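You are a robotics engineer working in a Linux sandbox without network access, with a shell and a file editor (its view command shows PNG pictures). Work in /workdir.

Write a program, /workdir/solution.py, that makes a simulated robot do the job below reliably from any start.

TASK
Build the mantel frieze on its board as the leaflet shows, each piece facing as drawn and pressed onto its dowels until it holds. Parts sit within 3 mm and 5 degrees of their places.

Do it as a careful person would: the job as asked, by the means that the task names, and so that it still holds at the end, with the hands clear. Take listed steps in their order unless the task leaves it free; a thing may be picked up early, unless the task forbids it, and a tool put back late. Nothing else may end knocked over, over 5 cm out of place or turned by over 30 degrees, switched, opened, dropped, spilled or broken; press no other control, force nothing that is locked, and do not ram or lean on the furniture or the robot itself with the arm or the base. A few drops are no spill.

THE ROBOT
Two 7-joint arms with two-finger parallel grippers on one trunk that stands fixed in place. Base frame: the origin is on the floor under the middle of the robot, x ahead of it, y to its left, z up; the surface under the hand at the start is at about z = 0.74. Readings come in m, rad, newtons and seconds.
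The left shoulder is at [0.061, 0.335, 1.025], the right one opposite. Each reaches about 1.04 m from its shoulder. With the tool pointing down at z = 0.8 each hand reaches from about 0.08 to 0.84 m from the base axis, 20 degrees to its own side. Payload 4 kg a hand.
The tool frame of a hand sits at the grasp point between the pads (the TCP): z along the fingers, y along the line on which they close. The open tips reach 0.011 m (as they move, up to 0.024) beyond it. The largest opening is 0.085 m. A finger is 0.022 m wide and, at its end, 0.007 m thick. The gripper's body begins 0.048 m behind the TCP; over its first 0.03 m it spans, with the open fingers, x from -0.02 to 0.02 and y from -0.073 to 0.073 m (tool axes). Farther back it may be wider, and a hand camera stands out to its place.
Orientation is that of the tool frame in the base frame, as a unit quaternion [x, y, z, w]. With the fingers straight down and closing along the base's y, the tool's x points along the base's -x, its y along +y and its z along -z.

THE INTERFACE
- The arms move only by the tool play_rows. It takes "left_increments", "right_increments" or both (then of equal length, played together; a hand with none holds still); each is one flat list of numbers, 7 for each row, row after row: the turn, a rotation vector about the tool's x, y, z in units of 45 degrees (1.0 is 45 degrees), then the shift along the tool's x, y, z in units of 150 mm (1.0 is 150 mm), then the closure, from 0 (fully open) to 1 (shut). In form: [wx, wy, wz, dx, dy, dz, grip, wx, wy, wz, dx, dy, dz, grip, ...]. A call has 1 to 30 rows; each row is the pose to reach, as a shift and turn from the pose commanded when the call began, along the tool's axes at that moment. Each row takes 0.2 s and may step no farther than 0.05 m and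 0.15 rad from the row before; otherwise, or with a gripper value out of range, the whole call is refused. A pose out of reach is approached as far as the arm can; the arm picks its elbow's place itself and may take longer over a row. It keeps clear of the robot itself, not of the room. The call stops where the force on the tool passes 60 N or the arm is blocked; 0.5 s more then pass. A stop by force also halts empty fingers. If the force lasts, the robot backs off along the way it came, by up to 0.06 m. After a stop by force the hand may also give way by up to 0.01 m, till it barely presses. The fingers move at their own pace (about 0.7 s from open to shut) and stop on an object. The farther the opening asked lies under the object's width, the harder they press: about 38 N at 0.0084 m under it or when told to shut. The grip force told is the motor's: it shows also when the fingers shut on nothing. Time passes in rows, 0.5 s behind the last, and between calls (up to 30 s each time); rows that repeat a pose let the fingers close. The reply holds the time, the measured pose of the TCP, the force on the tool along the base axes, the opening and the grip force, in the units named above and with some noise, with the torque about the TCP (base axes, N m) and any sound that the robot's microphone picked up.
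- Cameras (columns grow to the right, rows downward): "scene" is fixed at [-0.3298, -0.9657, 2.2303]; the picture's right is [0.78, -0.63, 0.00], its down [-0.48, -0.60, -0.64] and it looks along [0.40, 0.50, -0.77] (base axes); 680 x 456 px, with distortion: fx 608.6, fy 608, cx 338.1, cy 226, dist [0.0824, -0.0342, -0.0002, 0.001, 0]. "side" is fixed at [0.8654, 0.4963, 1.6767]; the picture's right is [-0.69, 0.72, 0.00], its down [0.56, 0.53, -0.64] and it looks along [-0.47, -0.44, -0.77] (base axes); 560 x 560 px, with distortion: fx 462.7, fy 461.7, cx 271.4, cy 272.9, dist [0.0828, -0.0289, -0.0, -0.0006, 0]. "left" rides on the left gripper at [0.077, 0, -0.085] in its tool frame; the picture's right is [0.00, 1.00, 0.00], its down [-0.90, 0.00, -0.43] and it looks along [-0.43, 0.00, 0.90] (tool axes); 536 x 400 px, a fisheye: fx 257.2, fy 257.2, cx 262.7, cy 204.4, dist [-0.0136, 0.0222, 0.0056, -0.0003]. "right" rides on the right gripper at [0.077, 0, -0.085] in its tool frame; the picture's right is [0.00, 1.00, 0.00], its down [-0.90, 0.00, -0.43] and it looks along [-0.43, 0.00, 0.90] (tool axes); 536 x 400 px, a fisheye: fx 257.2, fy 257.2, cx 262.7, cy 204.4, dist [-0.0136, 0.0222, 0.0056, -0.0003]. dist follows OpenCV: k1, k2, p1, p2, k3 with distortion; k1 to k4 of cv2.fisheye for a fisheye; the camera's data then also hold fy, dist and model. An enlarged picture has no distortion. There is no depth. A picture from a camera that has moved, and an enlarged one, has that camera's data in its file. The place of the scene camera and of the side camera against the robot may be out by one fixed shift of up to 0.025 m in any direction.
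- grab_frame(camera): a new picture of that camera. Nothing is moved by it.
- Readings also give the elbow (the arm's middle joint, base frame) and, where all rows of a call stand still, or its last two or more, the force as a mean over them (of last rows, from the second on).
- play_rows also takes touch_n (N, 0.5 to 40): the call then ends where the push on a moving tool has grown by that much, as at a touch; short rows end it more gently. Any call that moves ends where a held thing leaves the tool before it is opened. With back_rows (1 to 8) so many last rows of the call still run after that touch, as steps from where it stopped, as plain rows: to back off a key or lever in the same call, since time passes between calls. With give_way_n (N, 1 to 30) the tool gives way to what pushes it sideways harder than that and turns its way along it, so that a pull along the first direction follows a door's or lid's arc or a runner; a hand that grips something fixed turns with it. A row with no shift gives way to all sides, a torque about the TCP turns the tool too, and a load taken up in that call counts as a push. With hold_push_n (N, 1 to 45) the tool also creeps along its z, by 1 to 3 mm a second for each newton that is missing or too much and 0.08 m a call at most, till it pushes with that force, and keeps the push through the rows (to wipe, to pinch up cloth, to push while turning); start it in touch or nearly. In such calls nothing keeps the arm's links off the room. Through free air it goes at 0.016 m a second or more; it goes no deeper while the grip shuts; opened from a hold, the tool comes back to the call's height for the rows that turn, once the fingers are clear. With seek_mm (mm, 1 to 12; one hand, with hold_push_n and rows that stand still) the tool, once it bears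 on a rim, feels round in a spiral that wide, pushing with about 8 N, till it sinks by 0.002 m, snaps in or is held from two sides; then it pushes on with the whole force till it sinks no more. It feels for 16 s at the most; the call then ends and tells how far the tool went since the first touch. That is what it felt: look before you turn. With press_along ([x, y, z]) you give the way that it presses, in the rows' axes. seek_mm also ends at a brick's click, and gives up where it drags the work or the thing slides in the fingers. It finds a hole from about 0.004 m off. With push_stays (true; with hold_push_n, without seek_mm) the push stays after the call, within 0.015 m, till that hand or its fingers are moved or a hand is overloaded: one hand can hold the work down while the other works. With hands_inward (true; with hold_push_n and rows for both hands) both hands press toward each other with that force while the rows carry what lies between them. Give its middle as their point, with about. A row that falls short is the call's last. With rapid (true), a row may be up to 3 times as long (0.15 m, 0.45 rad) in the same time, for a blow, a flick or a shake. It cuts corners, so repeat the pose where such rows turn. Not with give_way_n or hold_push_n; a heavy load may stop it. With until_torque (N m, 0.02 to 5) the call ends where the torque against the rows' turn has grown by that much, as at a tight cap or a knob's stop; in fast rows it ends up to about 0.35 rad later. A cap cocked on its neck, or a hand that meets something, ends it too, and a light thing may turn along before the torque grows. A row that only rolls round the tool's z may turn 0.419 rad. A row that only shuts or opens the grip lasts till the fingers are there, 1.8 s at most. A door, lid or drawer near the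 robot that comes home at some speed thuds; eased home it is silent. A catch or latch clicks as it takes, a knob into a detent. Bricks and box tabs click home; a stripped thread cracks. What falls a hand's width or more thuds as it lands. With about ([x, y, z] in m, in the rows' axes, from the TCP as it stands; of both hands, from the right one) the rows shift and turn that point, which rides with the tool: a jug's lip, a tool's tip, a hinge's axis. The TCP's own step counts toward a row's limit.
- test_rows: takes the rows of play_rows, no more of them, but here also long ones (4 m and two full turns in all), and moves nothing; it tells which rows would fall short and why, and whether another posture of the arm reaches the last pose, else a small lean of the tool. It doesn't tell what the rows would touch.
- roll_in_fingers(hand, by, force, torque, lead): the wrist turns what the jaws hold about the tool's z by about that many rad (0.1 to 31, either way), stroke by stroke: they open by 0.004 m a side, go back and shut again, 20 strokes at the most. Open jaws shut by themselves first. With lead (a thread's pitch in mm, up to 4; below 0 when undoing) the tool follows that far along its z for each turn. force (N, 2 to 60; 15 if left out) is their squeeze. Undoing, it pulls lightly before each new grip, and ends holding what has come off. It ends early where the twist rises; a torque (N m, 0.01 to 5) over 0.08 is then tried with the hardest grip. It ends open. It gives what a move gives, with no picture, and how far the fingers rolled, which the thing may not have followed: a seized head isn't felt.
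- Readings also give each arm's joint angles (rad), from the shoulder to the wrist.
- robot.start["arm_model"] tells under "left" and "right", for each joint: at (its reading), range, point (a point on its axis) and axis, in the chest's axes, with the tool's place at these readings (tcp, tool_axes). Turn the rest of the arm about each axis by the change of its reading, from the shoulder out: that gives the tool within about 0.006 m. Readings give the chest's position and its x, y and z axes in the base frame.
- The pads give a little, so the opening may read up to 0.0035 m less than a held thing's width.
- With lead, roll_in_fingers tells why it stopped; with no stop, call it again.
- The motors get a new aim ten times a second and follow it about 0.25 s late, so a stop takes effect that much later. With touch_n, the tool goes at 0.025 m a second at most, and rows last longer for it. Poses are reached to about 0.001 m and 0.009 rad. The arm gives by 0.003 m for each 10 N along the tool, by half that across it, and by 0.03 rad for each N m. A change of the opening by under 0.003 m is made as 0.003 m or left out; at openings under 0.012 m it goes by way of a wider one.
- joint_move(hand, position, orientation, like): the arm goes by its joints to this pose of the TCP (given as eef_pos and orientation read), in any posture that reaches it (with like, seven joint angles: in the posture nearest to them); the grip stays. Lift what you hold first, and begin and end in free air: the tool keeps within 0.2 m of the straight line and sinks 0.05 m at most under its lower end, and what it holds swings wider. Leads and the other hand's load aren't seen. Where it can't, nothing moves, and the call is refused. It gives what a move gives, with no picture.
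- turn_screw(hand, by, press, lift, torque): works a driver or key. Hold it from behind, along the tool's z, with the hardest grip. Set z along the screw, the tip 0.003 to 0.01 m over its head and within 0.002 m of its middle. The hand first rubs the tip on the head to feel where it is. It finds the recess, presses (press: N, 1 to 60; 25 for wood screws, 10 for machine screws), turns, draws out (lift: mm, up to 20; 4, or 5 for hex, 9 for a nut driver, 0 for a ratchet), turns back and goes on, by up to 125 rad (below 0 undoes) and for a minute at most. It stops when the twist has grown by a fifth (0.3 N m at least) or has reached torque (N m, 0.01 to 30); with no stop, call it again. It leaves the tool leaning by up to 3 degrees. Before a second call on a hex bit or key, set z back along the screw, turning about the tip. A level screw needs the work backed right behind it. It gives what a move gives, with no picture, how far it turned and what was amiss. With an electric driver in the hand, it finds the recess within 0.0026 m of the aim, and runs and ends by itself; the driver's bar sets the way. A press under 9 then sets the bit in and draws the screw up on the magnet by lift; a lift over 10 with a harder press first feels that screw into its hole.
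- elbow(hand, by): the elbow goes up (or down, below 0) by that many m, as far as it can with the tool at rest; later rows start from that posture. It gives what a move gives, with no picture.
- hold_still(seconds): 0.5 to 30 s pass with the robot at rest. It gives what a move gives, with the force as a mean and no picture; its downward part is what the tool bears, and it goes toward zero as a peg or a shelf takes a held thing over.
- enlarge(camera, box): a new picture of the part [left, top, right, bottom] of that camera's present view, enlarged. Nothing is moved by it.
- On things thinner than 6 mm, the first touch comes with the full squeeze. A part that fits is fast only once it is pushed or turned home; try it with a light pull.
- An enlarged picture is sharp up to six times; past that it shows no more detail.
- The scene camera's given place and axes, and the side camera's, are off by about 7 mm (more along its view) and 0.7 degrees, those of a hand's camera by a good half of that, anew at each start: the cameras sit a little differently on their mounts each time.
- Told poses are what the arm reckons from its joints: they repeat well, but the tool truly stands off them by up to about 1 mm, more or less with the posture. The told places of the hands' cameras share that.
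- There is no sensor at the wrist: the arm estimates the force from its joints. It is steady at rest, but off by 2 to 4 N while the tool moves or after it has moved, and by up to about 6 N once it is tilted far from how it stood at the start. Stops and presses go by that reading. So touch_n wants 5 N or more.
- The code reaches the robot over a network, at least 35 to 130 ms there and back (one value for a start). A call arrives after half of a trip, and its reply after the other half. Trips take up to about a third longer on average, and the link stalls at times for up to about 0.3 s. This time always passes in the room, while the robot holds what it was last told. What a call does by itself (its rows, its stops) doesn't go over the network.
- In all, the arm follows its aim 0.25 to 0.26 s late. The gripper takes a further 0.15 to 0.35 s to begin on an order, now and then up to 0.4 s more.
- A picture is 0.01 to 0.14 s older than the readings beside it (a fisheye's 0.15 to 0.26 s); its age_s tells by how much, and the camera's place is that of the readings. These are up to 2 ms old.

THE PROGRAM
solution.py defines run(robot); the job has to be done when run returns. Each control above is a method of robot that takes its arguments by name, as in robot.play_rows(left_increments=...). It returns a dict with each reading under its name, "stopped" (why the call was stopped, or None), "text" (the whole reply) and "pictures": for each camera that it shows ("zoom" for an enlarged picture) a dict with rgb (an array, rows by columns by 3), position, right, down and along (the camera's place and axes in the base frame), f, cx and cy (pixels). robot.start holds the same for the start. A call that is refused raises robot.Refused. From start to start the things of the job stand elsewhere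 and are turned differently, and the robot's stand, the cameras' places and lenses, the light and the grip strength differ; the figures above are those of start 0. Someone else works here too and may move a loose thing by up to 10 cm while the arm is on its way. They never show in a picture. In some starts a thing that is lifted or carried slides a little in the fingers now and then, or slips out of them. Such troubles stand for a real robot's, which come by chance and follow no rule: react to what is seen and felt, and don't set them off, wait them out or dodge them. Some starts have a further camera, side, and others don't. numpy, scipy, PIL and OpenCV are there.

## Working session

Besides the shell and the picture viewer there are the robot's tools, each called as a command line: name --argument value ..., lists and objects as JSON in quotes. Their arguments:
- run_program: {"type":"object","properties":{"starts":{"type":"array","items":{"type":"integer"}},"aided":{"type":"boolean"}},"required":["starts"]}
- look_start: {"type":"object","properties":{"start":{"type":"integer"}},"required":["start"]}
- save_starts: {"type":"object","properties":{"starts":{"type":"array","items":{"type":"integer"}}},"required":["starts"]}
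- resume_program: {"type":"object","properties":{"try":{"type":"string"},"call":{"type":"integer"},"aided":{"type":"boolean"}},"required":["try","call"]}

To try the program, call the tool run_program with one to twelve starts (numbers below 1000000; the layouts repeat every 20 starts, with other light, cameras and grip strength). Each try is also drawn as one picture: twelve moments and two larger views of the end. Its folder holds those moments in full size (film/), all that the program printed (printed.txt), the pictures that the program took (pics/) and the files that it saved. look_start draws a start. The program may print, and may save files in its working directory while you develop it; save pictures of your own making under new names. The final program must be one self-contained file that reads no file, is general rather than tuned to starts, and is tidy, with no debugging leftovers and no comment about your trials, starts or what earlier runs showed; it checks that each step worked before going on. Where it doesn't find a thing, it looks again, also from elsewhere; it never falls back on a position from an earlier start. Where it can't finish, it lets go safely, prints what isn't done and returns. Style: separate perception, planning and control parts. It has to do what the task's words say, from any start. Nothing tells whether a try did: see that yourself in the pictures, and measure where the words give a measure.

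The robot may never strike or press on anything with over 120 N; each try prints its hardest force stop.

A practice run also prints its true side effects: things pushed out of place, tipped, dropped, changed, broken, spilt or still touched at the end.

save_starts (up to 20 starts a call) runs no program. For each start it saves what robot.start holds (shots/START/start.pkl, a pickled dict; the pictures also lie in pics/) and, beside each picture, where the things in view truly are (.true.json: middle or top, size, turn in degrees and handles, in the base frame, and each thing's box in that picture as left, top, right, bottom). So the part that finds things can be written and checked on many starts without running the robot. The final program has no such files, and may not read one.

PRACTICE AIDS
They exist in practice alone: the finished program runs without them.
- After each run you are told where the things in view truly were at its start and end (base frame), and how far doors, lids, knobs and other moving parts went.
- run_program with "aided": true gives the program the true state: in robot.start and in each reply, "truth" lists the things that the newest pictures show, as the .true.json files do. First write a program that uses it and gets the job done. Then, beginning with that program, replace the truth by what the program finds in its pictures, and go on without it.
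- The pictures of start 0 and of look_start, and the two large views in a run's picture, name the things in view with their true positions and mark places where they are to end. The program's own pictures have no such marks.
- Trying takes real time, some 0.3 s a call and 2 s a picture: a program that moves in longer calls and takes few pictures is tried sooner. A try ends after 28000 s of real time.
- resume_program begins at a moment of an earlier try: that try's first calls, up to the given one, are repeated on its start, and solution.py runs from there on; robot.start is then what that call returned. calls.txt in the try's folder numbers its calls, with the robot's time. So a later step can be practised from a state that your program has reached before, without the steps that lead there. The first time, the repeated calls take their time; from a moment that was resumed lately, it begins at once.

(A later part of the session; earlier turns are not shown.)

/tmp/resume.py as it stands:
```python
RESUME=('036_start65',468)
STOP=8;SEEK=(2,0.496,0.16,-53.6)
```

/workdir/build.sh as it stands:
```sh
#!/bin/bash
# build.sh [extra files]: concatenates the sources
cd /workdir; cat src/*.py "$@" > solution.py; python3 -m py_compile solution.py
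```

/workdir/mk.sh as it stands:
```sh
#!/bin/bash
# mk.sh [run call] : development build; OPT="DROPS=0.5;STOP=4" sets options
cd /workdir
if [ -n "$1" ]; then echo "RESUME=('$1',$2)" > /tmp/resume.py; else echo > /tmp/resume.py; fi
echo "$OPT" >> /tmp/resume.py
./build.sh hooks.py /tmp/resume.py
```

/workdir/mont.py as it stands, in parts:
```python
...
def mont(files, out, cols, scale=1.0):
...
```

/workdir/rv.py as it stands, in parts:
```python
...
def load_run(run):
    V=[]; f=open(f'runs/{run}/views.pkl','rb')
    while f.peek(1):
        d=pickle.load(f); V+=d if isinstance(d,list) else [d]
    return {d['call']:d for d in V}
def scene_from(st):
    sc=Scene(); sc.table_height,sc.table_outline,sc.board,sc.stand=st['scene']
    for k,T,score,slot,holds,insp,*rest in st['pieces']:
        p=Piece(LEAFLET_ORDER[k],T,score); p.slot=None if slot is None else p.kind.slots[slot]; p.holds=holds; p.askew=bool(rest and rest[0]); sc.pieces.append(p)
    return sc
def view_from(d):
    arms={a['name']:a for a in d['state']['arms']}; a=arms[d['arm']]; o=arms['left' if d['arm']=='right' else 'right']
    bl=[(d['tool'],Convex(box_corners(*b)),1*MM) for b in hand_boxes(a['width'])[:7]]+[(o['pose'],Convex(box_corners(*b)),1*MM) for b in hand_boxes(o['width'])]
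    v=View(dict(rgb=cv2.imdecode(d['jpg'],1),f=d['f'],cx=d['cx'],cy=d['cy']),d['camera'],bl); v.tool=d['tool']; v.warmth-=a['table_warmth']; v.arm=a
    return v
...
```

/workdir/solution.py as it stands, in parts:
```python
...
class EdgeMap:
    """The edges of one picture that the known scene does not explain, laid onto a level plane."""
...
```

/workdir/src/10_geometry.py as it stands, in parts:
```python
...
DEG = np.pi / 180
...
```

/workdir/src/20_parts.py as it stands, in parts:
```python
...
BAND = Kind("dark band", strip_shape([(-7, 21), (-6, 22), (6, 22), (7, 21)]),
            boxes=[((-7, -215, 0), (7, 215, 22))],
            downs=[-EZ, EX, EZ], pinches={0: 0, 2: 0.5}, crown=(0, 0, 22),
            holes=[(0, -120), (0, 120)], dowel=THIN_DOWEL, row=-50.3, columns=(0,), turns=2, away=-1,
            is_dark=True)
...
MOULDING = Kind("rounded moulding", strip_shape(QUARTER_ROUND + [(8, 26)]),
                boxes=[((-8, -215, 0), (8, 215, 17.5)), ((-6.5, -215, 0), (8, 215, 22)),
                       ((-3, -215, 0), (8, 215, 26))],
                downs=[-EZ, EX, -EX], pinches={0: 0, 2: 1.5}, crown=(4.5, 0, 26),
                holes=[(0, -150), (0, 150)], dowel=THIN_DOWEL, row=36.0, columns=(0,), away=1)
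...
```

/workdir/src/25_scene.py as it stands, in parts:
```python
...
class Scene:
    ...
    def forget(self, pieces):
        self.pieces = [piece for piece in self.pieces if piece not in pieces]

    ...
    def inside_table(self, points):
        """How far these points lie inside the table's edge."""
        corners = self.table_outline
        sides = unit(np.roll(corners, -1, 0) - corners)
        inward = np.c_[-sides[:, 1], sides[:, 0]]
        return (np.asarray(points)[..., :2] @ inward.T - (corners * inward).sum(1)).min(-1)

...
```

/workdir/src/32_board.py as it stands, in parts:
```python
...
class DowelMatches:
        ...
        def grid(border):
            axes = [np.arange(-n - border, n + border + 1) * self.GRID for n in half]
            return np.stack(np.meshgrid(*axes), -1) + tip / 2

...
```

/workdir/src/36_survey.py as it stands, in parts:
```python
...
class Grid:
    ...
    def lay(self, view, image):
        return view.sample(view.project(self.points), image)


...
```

```bash
cd /workdir; cat src/32_board.py | head -5; sed -n 1,50p src/36_survey.py; cat > t45.py <<'E'
from rv import *
def longest(scene,view,centre):
    m=EdgeMap(view,scene,np.r_[centre[:2],scene.table_height+0.025],0.42)
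    e=(m.edges>0.4)&(scene.inside_table(m.grid.points)>0.012)
    lines=cv2.HoughLinesP(e.astype(np.uint8),1,0.3*DEG,70,None,0.25/m.CELL,0.05/m.CELL)
    return m,e,lines
ims=[]
for run,c in [('036_start65',460),('036_start65',498),('037_start65',517),('037_start65',540),('037_start65',561),('032_start65',287),('035_start65',401),('035_start65',429),('025_start15',358),('024_start14',324),('025_start15',395),('023_start9',504)]:
    R=load_run(run); c=max(k for k in R if k<=c); v=view_from(R[c]); sc=scene_from(R[c]['state'])
    sc.forget([p for p in sc.loose if p.kind is (MOULDING if '023' in run else BAND)])
    t=time.time(); m,e,lines=longest(sc,v,np.array([0.5,0]))
    im=(m.grid.lay(v,v.smooth)[...,::-1]*0.5).astype(np.uint8); im[e]=255
    if lines is not None:
        lines=lines.reshape(-1,4); L=np.hypot(*(lines[:,:2]-lines[:,2:]).T); l=lines[L.argmax()]
        cv2.line(im,tuple(map(int,l[:2])),tuple(map(int,l[2:])),(0,0,255),1); print(run,c,(L*1.5).round(),time.time()-t)
    ims.append(im)
mont(ims,'v/a.png',4,0.8)
E
python3 t45.py
```

```text
# ======================================================================================
# Perception, part 2: the board by its dowels, and the cameras' true places on the hands
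# ======================================================================================

class DowelMatches:
# ======================================================================================
# Perception, part 3: the table, the board and the leaflet's stand, from high up
# ======================================================================================

class Grid:
    """Square cells on a level plane; rows run along y and columns along x."""

    def __init__(self, low, high, cell, height):
        self.low, self.cell, self.height = np.asarray(low, float), cell, height
        x, y = np.meshgrid(*[np.arange(a, b, cell) for a, b in zip(low, high)])
        self.points = np.stack([x, y, np.full_like(x, height)], -1)
        self.shape = x.shape

    def position(self, cells):
        return self.low + self.cell * np.asarray(cells)

    def seen(self, view, blockers=()):
        return view.shows(self.points.reshape(-1, 3), 2, blockers).reshape(self.shape)

    def lay(self, view, image):
        return view.sample(view.project(self.points), image)


def fill(mask, cells):
    """Mark the convex hull of these (column, row) points."""
    cv2.fillConvexPoly(mask, cv2.convexHull(np.round(cells * 16).astype(np.int32)), 1, shift=4)
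    return mask


def grown(mask, cells):
    size = 2 * abs(cells) + 1
    change = cv2.dilate if cells > 0 else cv2.erode
    return change(mask.astype(np.uint8), cv2.getStructuringElement(cv2.MORPH_ELLIPSE, (size, size))) > 0


def largest_patch(mask):
    count, labels, stats, _ = cv2.connectedComponentsWithStats(mask.astype(np.uint8), connectivity=4)
    return labels == 1 + stats[1:, cv2.CC_STAT_AREA].argmax() if count > 1 else mask


def table_warmth(views):
    """Ratio of red to blue on the table, which is the bluest large thing in these pictures."""
    values = np.concatenate([view.warmth[::4, ::4].ravel() for view in views])
    return np.median(values[np.abs(values - np.percentile(values, 8)) < 0.1])


class Overview:
    """High pictures of the table, laid into one map.  Their warmth is zero on the table."""

    CELL = 4 * MM
036_start65 460 [463. 412. 344. 356.] 9.528154611587524
036_start65 498 [471. 470. 262. 337. 381. 322.] 8.98109221458435
037_start65 517 [361. 427. 358. 307.] 9.066758394241333
037_start65 540 [437. 408. 396. 343. 286. 438. 428. 284.] 9.070636510848999
037_start65 561 [448. 396. 434. 376. 390. 448. 282. 395. 448. 406.] 10.382226705551147
032_start65 287 [488. 417.] 9.165777206420898
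035_start65 401 [274.] 9.768929719924927
035_start65 429 [431. 252. 376.] 9.802441596984863
025_start15 357 [419. 424. 401. 429. 426. 414. 429. 381. 432. 495.] 12.36474609375
024_start14 322 [422. 428. 422. 339. 474. 299. 296. 350. 390.] 10.62925100326538
025_start15 394 [426. 426. 423. 273. 404. 272. 429. 310.] 8.620507717132568
```

View /workdir/v/a.png

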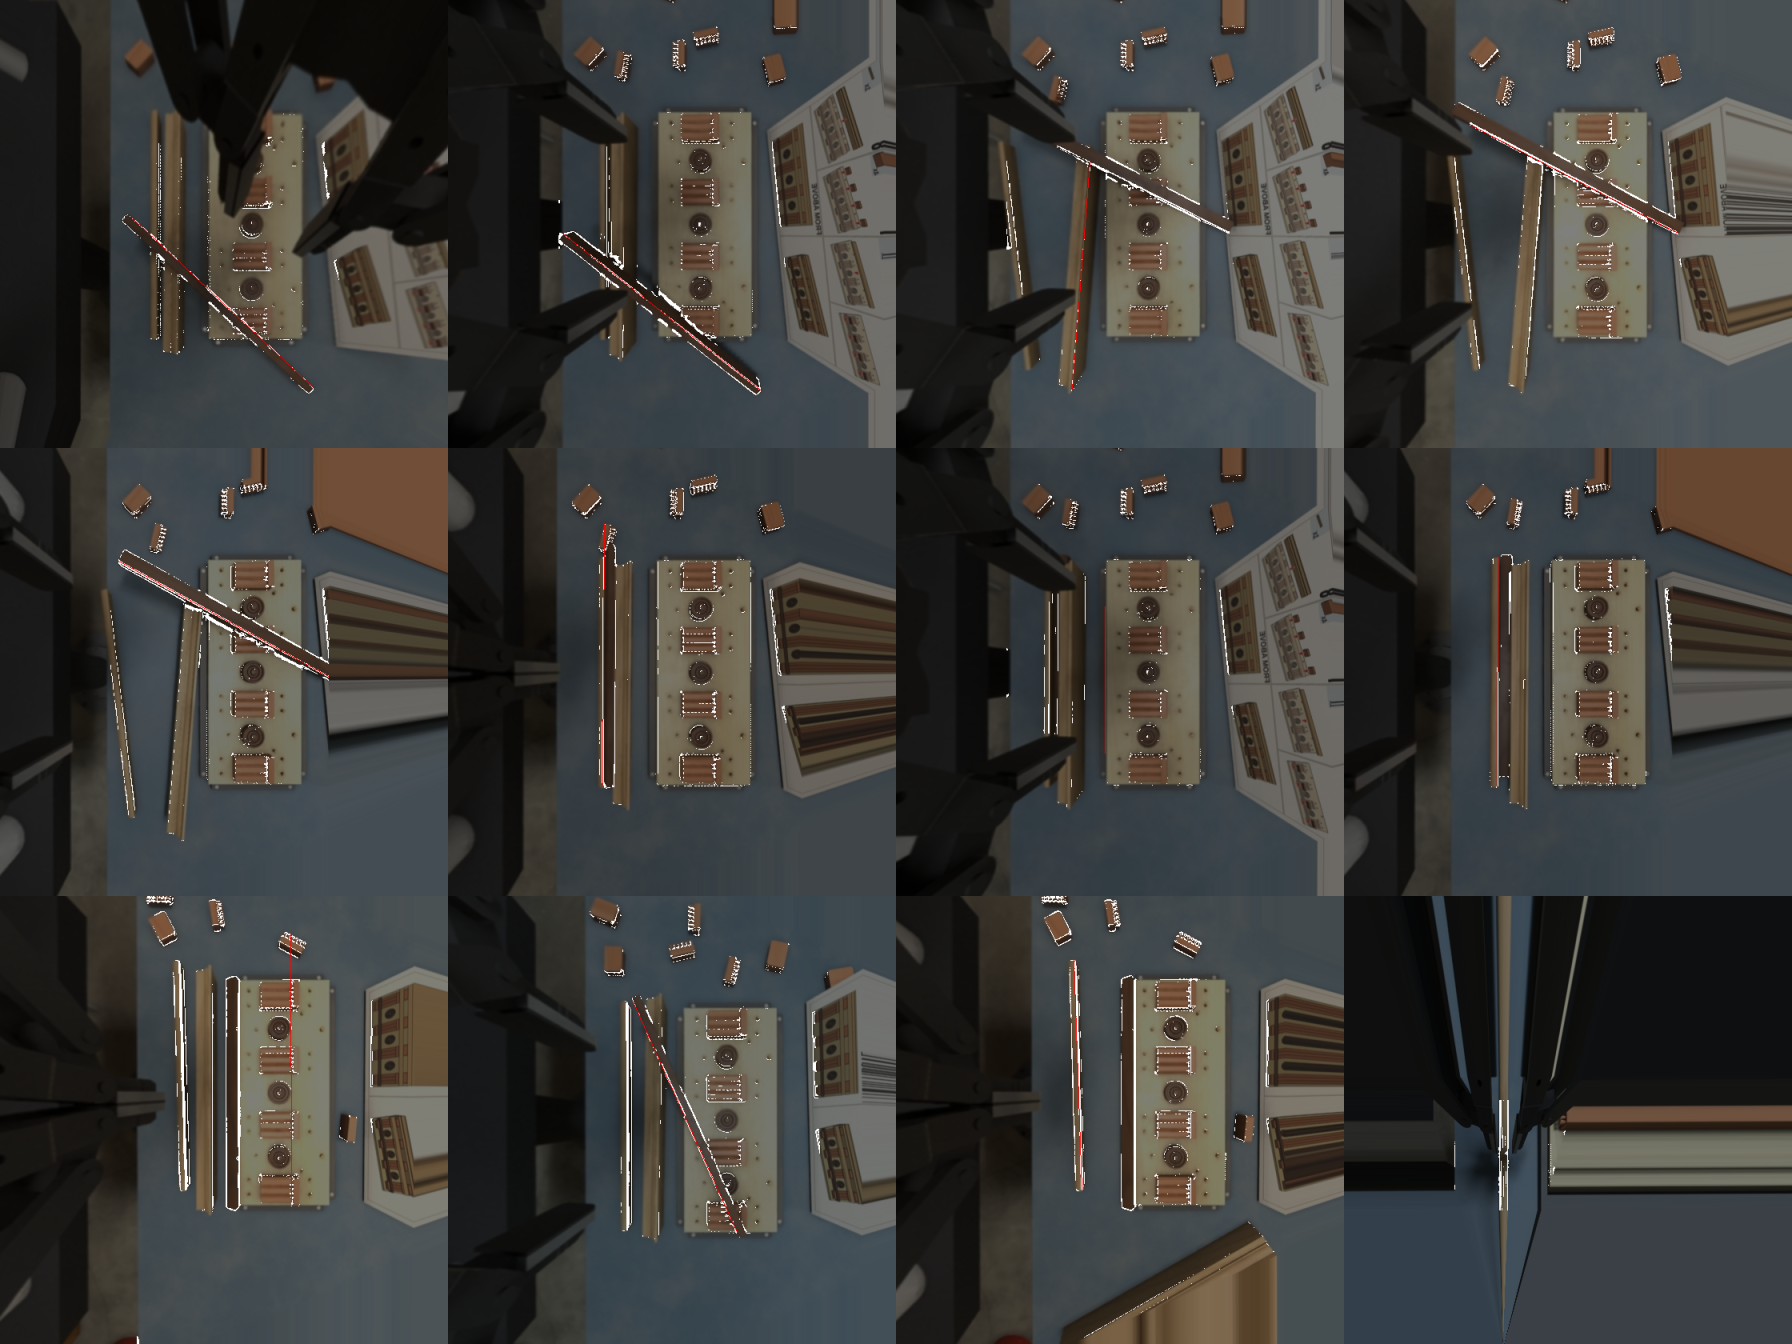

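```bash
cd /workdir; OPT="DROPS=1;DROP_KINDS=[2,4,6];TIMES=1;WHEN=(0.15,0.95)" ./mk.sh; tail -3 solution.py | cut -c1-100
```

```text
    print(f'{time.time()-T0:.0f}s END',sum(p.holds for p in JOB.scene.pieces),'hold;',SETBACKS,'slid

DROPS=1;DROP_KINDS=[2,4,6];TIMES=1;WHEN=(0.15,0.95)
```

run_program --starts '[72,73,74,75,76,77,78,79]'

```text
start 72: the program ran to its end; ended at 2751 s after 858 calls; force stops 0; side effects: none; picture: runs/038_start72/film.png
truly, at the start (base frame, m): grooved block middle [0.494, 0.369, 0.748], turned 14.0 degrees; grooved block middle [0.462, 0.284, 0.748], turned 100.0 degrees; grooved block middle [0.549, 0.494, 0.748], turned 8.0 degrees; grooved block middle [0.643, 0.313, 0.748], turned 23.0 degrees; round rosette middle [0.422, 0.46, 0.747], turned 81.0 degrees; round rosette middle [0.39, 0.372, 0.747], turned -17.0 degrees; round rosette middle [0.671, 0.421, 0.747], turned 148.0 degrees; dark flat band middle [0.31, 0.024, 0.751], turned -92.0 degrees; toothed strip middle [0.553, -0.381, 0.748], turned -41.0 degrees; toothed strip middle [0.369, -0.499, 0.748], turned 96.0 degrees; toothed strip middle [0.473, -0.364, 0.748], turned 90.0 degrees; toothed strip middle [0.414, -0.292, 0.748], turned 141.0 degrees; rounded moulding middle [0.368, 0.018, 0.753], turned -93.0 degrees; tall block middle [0.345, -0.394, 0.747], turned -143.0 degrees; tall block middle [0.505, -0.287, 0.747], turned -91.0 degrees; tall block middle [0.475, -0.51, 0.747], turned -178.0 degrees
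truly, at the end (base frame, m): grooved block middle [0.552, 0.06, 0.767], turned -90.0 degrees; grooved block middle [0.552, 0.18, 0.767], turned -90.0 degrees; grooved block middle [0.552, -0.06, 0.767], turned -90.0 degrees; grooved block middle [0.552, -0.18, 0.767], turned -90.0 degrees; round rosette middle [0.552, 0.0, 0.765], turned 81.0 degrees; round rosette middle [0.552, -0.12, 0.765], turned 134.0 degrees; round rosette middle [0.552, 0.12, 0.765], turned -178.0 degrees; dark flat band middle [0.354, 0.012, 0.779], turned -24.0 degrees; toothed strip middle [0.553, -0.381, 0.748], turned -41.0 degrees; toothed strip middle [0.369, -0.499, 0.748], turned 96.0 degrees; toothed strip middle [0.473, -0.364, 0.748], turned 90.0 degrees; toothed strip middle [0.414, -0.292, 0.748], turned 141.0 degrees; rounded moulding middle [0.368, 0.018, 0.753], turned -93.0 degrees; tall block middle [0.345, -0.394, 0.747], turned -143.0 degrees; tall block middle [0.505, -0.287, 0.747], turned -91.0 degrees; tall block middle [0.475, -0.51, 0.747], turned -178.0 degrees
2727s END 7 hold; ['4314141', (222, 'redo 0'), (222, 'rosette has slid too far in fingers'), (307, 'TEST DROP dark'), (324, 'there is no pose to look from'), (343, 'there is no pose to look from'), (362, 'there is no pose to look from'), (381, 'there is no pose to look from'), (400, 'there is no pose to look from'), (419, 'there is no pose to look from'), (438, 'there is no pose to look from'), (457, 'there is no pose to look from'), (476, 'there is no pose to look from'), (495, 'there is no pose to look from'), (514, 'there is no pose to look from'), (533, 'there is no pose to look from'), (552, 'there is no pose to look from'), (571, 'there is no pose to look from'), (590, 'there is no pose to look from'),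 (609, 'there is no pose to look from'), (628, 'there is no pose to look from'), (647, 'there is no pose to look from'), (666, 'there is no pose to look from'), (685, 'there is no pose to look from'), (704, 'there is no pose to look from'), (723, 'there is no pose to look from'), (742, 'there is no pose to look from'), (761, 'there is no pose to look from'), (780, 'there is no pose to look from'), (799, 'there is no pose to look from'), (818, 'there is no pose to look from'), (837, 'there is no pose to look from'), (856, 'there is no pose to look from'), (856, 'GIVEUP', 'there is no pose to look from')] slides [220, 220] stuck [278]

start 73: the program ran to its end; ended at 4139 s after 1439 calls; force stops 0; side effects: none; picture: runs/038_start73/film.png
truly, at the start (base frame, m): grooved block middle [0.428, 0.442, 0.748], turned 136.0 degrees; grooved block middle [0.805, 0.234, 0.748], turned 103.0 degrees; grooved block middle [0.609, 0.426, 0.748], turned 30.0 degrees; grooved block middle [0.614, 0.254, 0.748], turned 1.0 degrees; round rosette middle [0.447, 0.258, 0.747], turned 58.0 degrees; round rosette middle [0.419, 0.345, 0.747], turned 113.0 degrees; round rosette middle [0.519, 0.349, 0.747], turned 128.0 degrees; dark flat band middle [0.353, -0.074, 0.751], turned -87.0 degrees; toothed strip middle [0.376, -0.503, 0.748], turned -139.0 degrees; toothed strip middle [0.613, -0.467, 0.748], turned 66.0 degrees; toothed strip middle [0.714, -0.39, 0.748], turned 108.0 degrees; toothed strip middle [0.491, -0.362, 0.748], turned 130.0 degrees; rounded moulding middle [0.415, -0.053, 0.753], turned -88.0 degrees; tall block middle [0.571, -0.364, 0.747], turned -78.0 degrees; tall block middle [0.371, -0.387, 0.747], turned 97.0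 degrees; tall block middle [0.801, -0.298, 0.747], turned 115.0 degrees
truly, at the end (base frame, m): grooved block middle [0.602, -0.23, 0.767], turned -90.0 degrees; grooved block middle [0.602, -0.11, 0.767], turned -90.0 degrees; grooved block middle [0.601, 0.01, 0.767], turned -90.0 degrees; grooved block middle [0.601, 0.13, 0.767], turned -90.0 degrees; round rosette middle [0.601, -0.05, 0.765], turned 77.0 degrees; round rosette middle [0.601, 0.07, 0.765], turned 146.0 degrees; round rosette middle [0.602, -0.17, 0.765], turned -137.0 degrees; dark flat band middle [0.559, -0.05, 0.769], turned -90.0 degrees; toothed strip middle [0.54, -0.231, 0.766], turned -90.0 degrees; toothed strip middle [0.54, 0.009, 0.766], turned -90.0 degrees; toothed strip middle [0.54, -0.111, 0.766], turned -90.0 degrees; toothed strip middle [0.539, 0.129, 0.766], turned -90.0 degrees; rounded moulding middle [0.645, -0.05, 0.771], turned -90.0 degrees; tall block middle [0.661, -0.23, 0.775], turned 90.0 degrees; tall block middle [0.661, -0.11, 0.775], turned -90.0 degrees; tall block middle [0.66, 0.13, 0.775], turned 90.0 degrees
4264s END 17 hold; ['4324041', (94, 'grooved block slipped out'), (162, 'grooved block slipped out'), (339, 'TEST DROP dark'), (413, 'drag'), (601, 'TEST DROP roun'), (649, 'survey'), (754, 'tall block is not where it was'), (945, 'TEST DROP corn'), (960, 'drag'), (982, 'drag'), (998, 'drag'), (1018, 'drag'), (1038, 'drag'), (1058, 'drag'), (1078, 'drag'), (1098, 'drag'), (1118, 'drag'), (1138, 'drag'), (1158, 'drag'), (1178, 'drag'), (1198, 'drag'), (1218, 'drag'), (1238, 'drag'), (1258, 'drag'), (1272, 'drag'), (1286, 'drag'), (1300, 'drag'), (1314, 'drag'), (1328, 'drag'), (1344, 'drag'), (1360, 'drag'), (1376, 'drag'), (1397, 'drag'), (1397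, 'there is no way to bring cornice to its place'), (1407, 'drag'), (1407, 'there is no way to bring cornice to its place'), (1417, 'drag'), (1417, 'there is no way to bring cornice to its place'), (1427, 'drag'), (1427, 'there is no way to bring cornice to its place'), (1437, 'drag'), (1437, 'there is no way to bring cornice to its place'), (1437, 'GIVEUP', 'there is no way to bring cornice to its place')] slides [771, 832, 848] stuck [491]

start 74: the program ran to its end; ended at 3076 s after 1189 calls; force stops 0; side effects: none; picture: runs/038_start74/film.png
truly, at the start (base frame, m): grooved block middle [0.438, 0.384, 0.748], turned 138.0 degrees; grooved block middle [0.559, 0.31, 0.748], turned 55.0 degrees; grooved block middle [0.659, 0.352, 0.748], turned 177.0 degrees; grooved block middle [0.823, 0.256, 0.748], turned 116.0 degrees; round rosette middle [0.376, 0.502, 0.747], turned -74.0 degrees; round rosette middle [0.467, 0.257, 0.747], turned 161.0 degrees; round rosette middle [0.495, 0.491, 0.747], turned 42.0 degrees; dark flat band middle [0.366, 0.008, 0.751], turned -92.0 degrees; toothed strip middle [0.516, -0.332, 0.748], turned -13.0 degrees; toothed strip middle [0.541, -0.394, 0.748], turned -89.0 degrees; toothed strip middle [0.614, -0.291, 0.748], turned 104.0 degrees; toothed strip middle [0.655, -0.459, 0.748], turned -162.0 degrees; rounded moulding middle [0.407, -0.008, 0.753], turned -90.0 degrees; tall block middle [0.366, -0.409, 0.747], turned 21.0 degrees; tall block middle [0.826, -0.277, 0.747], turned -10.0 degrees; tall block middle [0.702, -0.322, 0.747], turned -78.0 degrees
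truly, at the end (base frame, m): grooved block middle [0.602, -0.18, 0.767], turned -90.0 degrees; grooved block middle [0.602, 0.18, 0.767], turned -90.0 degrees; grooved block middle [0.602, 0.06, 0.767], turned -90.0 degrees; grooved block middle [0.602, -0.06, 0.767], turned -90.0 degrees; round rosette middle [0.602, 0.0, 0.765], turned -75.0 degrees; round rosette middle [0.602, -0.12, 0.765], turned 164.0 degrees; round rosette middle [0.602, 0.12, 0.765], turned 62.0 degrees; dark flat band middle [0.56, 0.0, 0.769], turned 90.0 degrees; toothed strip middle [0.54, 0.06, 0.766], turned -90.0 degrees; toothed strip middle [0.54, -0.06, 0.766], turned -90.0 degrees; toothed strip middle [0.54, -0.18, 0.766], turned -90.0 degrees; toothed strip middle [0.54, 0.18, 0.766], turned -90.0 degrees; rounded moulding middle [0.646, 0.0, 0.771], turned -90.0 degrees; tall block middle [0.661, -0.18, 0.775], turned 90.0 degrees; tall block middle [0.661, 0.18, 0.775], turned 90.0 degrees; tall block middle [0.661, 0.06, 0.775], turned 90.0 degrees
3329s END 17 hold; ['4324041', (304, 'TEST DROP dark'), (565, 'TEST DROP roun'), (615, 'survey'), (749, 'redo -0'), (757, 'redo -0'), (838, 'drag'), (908, 'TEST DROP corn'), (936, 'drag'), (970, 'fingers did not close on cornice as they should'), (1017, 'survey'), (1050, 'fingers did not close on cornice as they should'), (1099, 'survey'), (1188, 'survey'), (1188, 'GIVEUP', 'no cornice is to be found')] slides [400] stuck [242, 272, 475, 698, 746, 754, 823, 879]

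start 75: the program ran to its end; ended at 2602 s after 1071 calls; force stops 0; side effects: none; picture: runs/038_start75/film.png
truly, at the start (base frame, m): grooved block middle [0.427, 0.287, 0.748], turned -168.0 degrees; grooved block middle [0.513, 0.23, 0.748], turned -19.0 degrees; grooved block middle [0.761, 0.262, 0.748], turned 118.0 degrees; grooved block middle [0.659, 0.232, 0.748], turned -84.0 degrees; round rosette middle [0.563, 0.42, 0.747], turned 168.0 degrees; round rosette middle [0.674, 0.318, 0.747], turned -106.0 degrees; round rosette middle [0.529, 0.342, 0.747], turned -60.0 degrees; dark flat band middle [0.352, -0.076, 0.751], turned -88.0 degrees; toothed strip middle [0.484, -0.396, 0.748], turned 81.0 degrees; toothed strip middle [0.371, -0.43, 0.748], turned -178.0 degrees; toothed strip middle [0.467, -0.491, 0.748], turned 11.0 degrees; toothed strip middle [0.629, -0.338, 0.748], turned 28.0 degrees; rounded moulding middle [0.414, -0.082, 0.753], turned -92.0 degrees; tall block middle [0.702, -0.538, 0.747], turned -178.0 degrees; tall block middle [0.378, -0.372, 0.747], turned 62.0 degrees; tall block middle [0.734, 0.016, 0.757], turned 96.0 degrees
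truly, at the end (base frame, m): grooved block middle [0.602, 0.01, 0.767], turned -90.0 degrees; grooved block middle [0.602, 0.13, 0.767], turned -90.0 degrees; grooved block middle [0.602, -0.23, 0.767], turned -90.0 degrees; grooved block middle [0.602, -0.11, 0.767], turned -90.0 degrees; round rosette middle [0.602, -0.05, 0.765], turned 164.0 degrees; round rosette middle [0.602, -0.17, 0.765], turned 42.0 degrees; round rosette middle [0.602, 0.07, 0.765], turned -32.0 degrees; dark flat band middle [0.559, -0.05, 0.769], turned -90.0 degrees; toothed strip middle [0.54, 0.13, 0.766], turned -90.0 degrees; toothed strip middle [0.54, -0.11, 0.766], turned -90.0 degrees; toothed strip middle [0.54, 0.01, 0.766], turned -90.0 degrees; toothed strip middle [0.54, -0.23, 0.766], turned -90.0 degrees; rounded moulding middle [0.646, -0.05, 0.771], turned -90.0 degrees; tall block middle [0.661, 0.01, 0.775], turned 90.0 degrees; tall block middle [0.661, -0.11, 0.775], turned -90.0 degrees; tall block middle [0.661, 0.13, 0.775], turned 90.0 degrees
2846s END 17 hold; ['4324041', (298, 'TEST DROP dark'), (493, 'TEST DROP roun'), (539, 'survey'), (572, 'drag'), (688, 'redo 0'), (860, 'TEST DROP corn'), (902, 'survey'), (1029, 'survey'), (1069, 'GIVEUP', 'no cornice is to be found')] slides [] stuck [238, 369, 646, 685, 737]

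start 76: the program ran to its end; ended at 1206 s after 447 calls; force stops 0; side effects: none; picture: runs/038_start76/film.png
truly, at the start (base frame, m): grooved block middle [0.535, 0.411, 0.748], turned -34.0 degrees; grooved block middle [0.811, 0.474, 0.748], turned 82.0 degrees; grooved block middle [0.574, 0.606, 0.748], turned 56.0 degrees; grooved block middle [0.701, 0.501, 0.748], turned 19.0 degrees; round rosette middle [0.364, 0.487, 0.747], turned 141.0 degrees; round rosette middle [0.53, 0.5, 0.747], turned -112.0 degrees; round rosette middle [0.463, 0.624, 0.747], turned -37.0 degrees; dark flat band middle [0.377, 0.108, 0.751], turned -92.0 degrees; toothed strip middle [0.47, -0.207, 0.748], turned 101.0 degrees; toothed strip middle [0.38, -0.193, 0.748], turned -148.0 degrees; toothed strip middle [0.566, -0.199, 0.748], turned 167.0 degrees; toothed strip middle [0.507, -0.281, 0.748], turned -50.0 degrees; rounded moulding middle [0.416, 0.1, 0.753], turned -90.0 degrees; tall block middle [0.388, -0.336, 0.747], turned -175.0 degrees; tall block middle [0.607, -0.346, 0.747], turned 158.0 degrees; tall block middle [0.746, -0.163, 0.747], turned 58.0 degrees
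truly, at the end (base frame, m): grooved block middle [0.602, 0.28, 0.767], turned -90.0 degrees; grooved block middle [0.602, 0.04, 0.767], turned -90.0 degrees; grooved block middle [0.602, -0.08, 0.767], turned -90.0 degrees; grooved block middle [0.602, 0.16, 0.767], turned -90.0 degrees; round rosette middle [0.602, -0.02, 0.765], turned 170.0 degrees; round rosette middle [0.602, 0.1, 0.765], turned -106.0 degrees; round rosette middle [0.602, 0.22, 0.765], turned -15.0 degrees; dark flat band middle [0.499, 0.106, 0.801], turned 29.0 degrees; toothed strip middle [0.47, -0.207, 0.748], turned 101.0 degrees; toothed strip middle [0.38, -0.193, 0.748], turned -148.0 degrees; toothed strip middle [0.566, -0.199, 0.748], turned 167.0 degrees; toothed strip middle [0.507, -0.281, 0.748], turned -50.0 degrees; rounded moulding middle [0.416, 0.1, 0.753], turned -90.0 degrees; tall block middle [0.388, -0.336, 0.747], turned -175.0 degrees; tall block middle [0.607, -0.346, 0.747], turned 158.0 degrees; tall block middle [0.746, -0.163, 0.747], turned 58.0 degrees
1244s END 7 hold; ['4314141', (219, 'rosette has slid too far in fingers'), (306, 'TEST DROP dark'), (360, 'survey'), (446, 'survey'), (446, 'GIVEUP', 'no dark band is to be found')] slides [] stuck []

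start 77: the program ran to its end; ended at 1115 s after 419 calls; force stops 0; side effects: frieze band0 on the floor; picture: runs/038_start77/film.png
truly, at the start (base frame, m): grooved block middle [0.481, 0.3, 0.748], turned -166.0 degrees; grooved block middle [0.59, 0.264, 0.748], turned 46.0 degrees; grooved block middle [0.688, 0.339, 0.748], turned -99.0 degrees; grooved block middle [0.605, 0.428, 0.748], turned -172.0 degrees; round rosette middle [0.771, 0.281, 0.747], turned -77.0 degrees; round rosette middle [0.524, 0.383, 0.747], turned -23.0 degrees; round rosette middle [0.441, 0.429, 0.747], turned -177.0 degrees; dark flat band middle [0.416, -0.123, 0.751], turned -95.0 degrees; toothed strip middle [0.817, -0.331, 0.748], turned 20.0 degrees; toothed strip middle [0.604, -0.326, 0.748], turned -10.0 degrees; toothed strip middle [0.73, -0.507, 0.748], turned 48.0 degrees; toothed strip middle [0.65, -0.454, 0.748], turned -57.0 degrees; rounded moulding middle [0.467, 0.014, 0.753], turned -90.0 degrees; tall block middle [0.444, -0.428, 0.747], turned -105.0 degrees; tall block middle [0.53, -0.315, 0.747], turned 60.0 degrees; tall block middle [0.728, -0.288, 0.757], turned -1.0 degrees
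truly, at the end (base frame, m): grooved block middle [0.652, 0.01, 0.767], turned -90.0 degrees; grooved block middle [0.652, 0.13, 0.767], turned -90.0 degrees; grooved block middle [0.651, -0.23, 0.767], turned -90.0 degrees; grooved block middle [0.651, -0.11, 0.767], turned -90.0 degrees; round rosette middle [0.652, 0.07, 0.765], turned -137.0 degrees; round rosette middle [0.651, -0.05, 0.765], turned -15.0 degrees; round rosette middle [0.651, -0.17, 0.765], turned -114.0 degrees; dark flat band middle [0.211, -0.371, 0.03], turned -84.0 degrees; toothed strip middle [0.817, -0.331, 0.748], turned 20.0 degrees; toothed strip middle [0.604, -0.326, 0.748], turned -10.0 degrees; toothed strip middle [0.73, -0.507, 0.748], turned 48.0 degrees; toothed strip middle [0.65, -0.454, 0.748], turned -57.0 degrees; rounded moulding middle [0.467, 0.014, 0.753], turned -90.0 degrees; tall block middle [0.444, -0.428, 0.747], turned -105.0 degrees; tall block middle [0.53, -0.315, 0.747], turned 60.0 degrees; tall block middle [0.728, -0.288, 0.757], turned -1.0 degrees
1211s END 7 hold; ['4324041', (286, 'TEST DROP dark'), (335, 'survey'), (418, 'survey'), (418, 'GIVEUP', 'no dark band is to be found')] slides [] stuck [228]

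start 78: the program ran to its end; ended at 2344 s after 966 calls; force stops 0; side effects: none; picture: runs/038_start78/film.png
truly, at the start (base frame, m): grooved block middle [0.637, 0.295, 0.748], turned 64.0 degrees; grooved block middle [0.429, 0.251, 0.748], turned 165.0 degrees; grooved block middle [0.655, 0.466, 0.748], turned -84.0 degrees; grooved block middle [0.434, 0.436, 0.748], turned 121.0 degrees; round rosette middle [0.751, 0.243, 0.747], turned -145.0 degrees; round rosette middle [0.393, 0.349, 0.747], turned -119.0 degrees; round rosette middle [0.578, 0.386, 0.747], turned 16.0 degrees; dark flat band middle [0.379, -0.034, 0.751], turned -90.0 degrees; toothed strip middle [0.457, -0.38, 0.748], turned 8.0 degrees; toothed strip middle [0.772, -0.338, 0.748], turned -1.0 degrees; toothed strip middle [0.537, -0.355, 0.748], turned 1.0 degrees; toothed strip middle [0.681, -0.322, 0.748], turned 82.0 degrees; rounded moulding middle [0.416, -0.05, 0.753], turned -90.0 degrees; tall block middle [0.377, -0.308, 0.747], turned 82.0 degrees; tall block middle [0.56, -0.464, 0.747], turned -28.0 degrees; tall block middle [0.466, -0.542, 0.747], turned -64.0 degrees
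truly, at the end (base frame, m): grooved block middle [0.602, -0.23, 0.767], turned -90.0 degrees; grooved block middle [0.601, 0.13, 0.767], turned -90.0 degrees; grooved block middle [0.601, -0.11, 0.767], turned -89.0 degrees; grooved block middle [0.601, 0.01, 0.767], turned -90.0 degrees; round rosette middle [0.601, -0.17, 0.765], turned 98.0 degrees; round rosette middle [0.601, -0.05, 0.765], turned -118.0 degrees; round rosette middle [0.601, 0.07, 0.765], turned 46.0 degrees; dark flat band middle [0.559, -0.05, 0.769], turned -90.0 degrees; toothed strip middle [0.539, 0.13, 0.766], turned -90.0 degrees; toothed strip middle [0.54, -0.23, 0.766], turned -90.0 degrees; toothed strip middle [0.54, 0.01, 0.766], turned -90.0 degrees; toothed strip middle [0.54, -0.11, 0.766], turned -90.0 degrees; rounded moulding middle [0.645, -0.05, 0.771], turned -90.0 degrees; tall block middle [0.66, 0.13, 0.775], turned 90.0 degrees; tall block middle [0.661, -0.23, 0.775], turned -90.0 degrees; tall block middle [0.661, 0.01, 0.775], turned 90.0 degrees
2790s END 17 hold; ['4324041', (171, 'redo -0'), (286, 'TEST DROP dark'), (329, 'redo 0'), (507, 'TEST DROP roun'), (553, 'survey'), (840, 'TEST DROP corn'), (884, 'survey'), (965, 'survey'), (965, 'GIVEUP', 'no cornice is to be found')] slides [] stuck [168, 324, 667, 810]

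start 79: the program ran to its end; ended at 2747 s after 1072 calls; force stops 0; side effects: none; picture: runs/038_start79/film.png
truly, at the start (base frame, m): grooved block middle [0.331, 0.515, 0.748], turned -38.0 degrees; grooved block middle [0.416, 0.393, 0.748], turned 171.0 degrees; grooved block middle [0.623, 0.59, 0.748], turned 12.0 degrees; grooved block middle [0.584, 0.423, 0.748], turned 90.0 degrees; round rosette middle [0.306, 0.389, 0.747], turned 109.0 degrees; round rosette middle [0.462, 0.604, 0.747], turned 1.0 degrees; round rosette middle [0.732, 0.389, 0.747], turned 85.0 degrees; dark flat band middle [0.304, 0.11, 0.751], turned -90.0 degrees; toothed strip middle [0.505, -0.407, 0.748], turned 42.0 degrees; toothed strip middle [0.38, -0.211, 0.748], turned -70.0 degrees; toothed strip middle [0.615, -0.323, 0.748], turned -157.0 degrees; toothed strip middle [0.419, -0.345, 0.748], turned 47.0 degrees; rounded moulding middle [0.366, 0.1, 0.753], turned -90.0 degrees; tall block middle [0.31, -0.18, 0.747], turned -101.0 degrees; tall block middle [0.494, -0.21, 0.747], turned 179.0 degrees; tall block middle [0.693, -0.409, 0.747], turned 88.0 degrees
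truly, at the end (base frame, m): grooved block middle [0.552, 0.16, 0.767], turned -90.0 degrees; grooved block middle [0.552, 0.28, 0.767], turned -90.0 degrees; grooved block middle [0.552, -0.08, 0.767], turned -90.0 degrees; grooved block middle [0.552, 0.04, 0.767], turned -90.0 degrees; round rosette middle [0.552, 0.1, 0.765], turned 16.0 degrees; round rosette middle [0.552, 0.22, 0.765], turned 33.0 degrees; round rosette middle [0.552, -0.02, 0.765], turned -137.0 degrees; dark flat band middle [0.509, 0.1, 0.769], turned -90.0 degrees; toothed strip middle [0.49, 0.04, 0.766], turned -90.0 degrees; toothed strip middle [0.49, 0.28, 0.766], turned -90.0 degrees; toothed strip middle [0.49, -0.08, 0.766], turned -90.0 degrees; toothed strip middle [0.49, 0.16, 0.766], turned -90.0 degrees; rounded moulding middle [0.595, 0.1, 0.771], turned -90.0 degrees; tall block middle [0.611, 0.16, 0.775], turned 90.0 degrees; tall block middle [0.611, 0.04, 0.775], turned -90.0 degrees; tall block middle [0.611, 0.28, 0.775], turned 90.0 degrees
2977s END 17 hold; ['4314141', (95, 'grooved block slipped out'), (303, 'TEST DROP dark'), (375, 'drag'), (601, 'TEST DROP roun'), (639, 'rounded moulding slipped out'), (920, 'TEST DROP corn'), (931, 'drag'), (931, 'there is no way to bring cornice to its place'), (941, 'drag'), (941, 'there is no way to bring cornice to its place'), (984, 'survey'), (1071, 'survey'), (1071, 'GIVEUP', 'no cornice is to be found')] slides [] stuck [840]
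```

```bash
cd /workdir; ls; wc -l src/*; cat seg.sh; cat mk.sh; cat build.sh
```

```text
__pycache__
ba.py
ba2.py
build.sh
data
dev.py
dims.py
dims2.py
e1.py
e2.py
e3.py
e4.py
e5.py
e6.py
e7.py
e8.py
ed1.py
hooks.py
hv.py
mk.sh
mont.py
pics
pr.sh
runs
rv.py
seg.sh
shots
sol_021.py
solution.py
src
src_bak1
src_bak2
src_bak3
st.py
start0
sub.py
sv.py
t1.py
t10.py
t11.py
t12.py
t13.py
t14.py
t15.py
t16.py
t17.py
t18.py
t19.py
t2.py
t20.py
t21.py
t22.py
t23.py
t24.py
t25.py
t26.py
t27.py
t28.py
t29.py
t3.py
t30.py
t31.py
t32.py
t33.py
t34.py
t35.py
t36.py
t37.py
t38.py
t39.py
t4.py
t40.py
t41.py
t42.py
t43.py
t44.py
t45.py
t5.py
t6.py
t7.py
t8.py
t9.py
top.py
v
xl2.py
xl3.py
xlib.py
    20 src/00_head.py
   196 src/10_geometry.py
   208 src/20_parts.py
    95 src/25_scene.py
   131 src/30_fit.py
    78 src/32_board.py
    29 src/34_calibrate.py
   108 src/36_survey.py
   189 src/38_pieces.py
   189 src/39_fallen.py
   116 src/39z_track.py
   105 src/40_reach.py
   441 src/45_plan.py
   132 src/60_control.py
   645 src/70_job.py
  2682 total
#!/bin/bash
# seg.sh run from to
f=/workdir/runs/$1/log.txt; [ -f $f ] || f=/workdir/runs/$1/printed.txt
grep -v '^ *$' $f | awk -F'[][ ]' -v a=$2 -v b=$3 '$2>=a && $2<=b' | cut -c1-${4:-230}
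#!/bin/bash
# mk.sh [run call] : development build; OPT="DROPS=0.5;STOP=4" sets options
cd /workdir
if [ -n "$1" ]; then echo "RESUME=('$1',$2)" > /tmp/resume.py; else echo > /tmp/resume.py; fi
echo "$OPT" >> /tmp/resume.py
./build.sh hooks.py /tmp/resume.py
#!/bin/bash
# build.sh [extra files]: concatenates the sources
cd /workdir; cat src/*.py "$@" > solution.py; python3 -m py_compile solution.py
```

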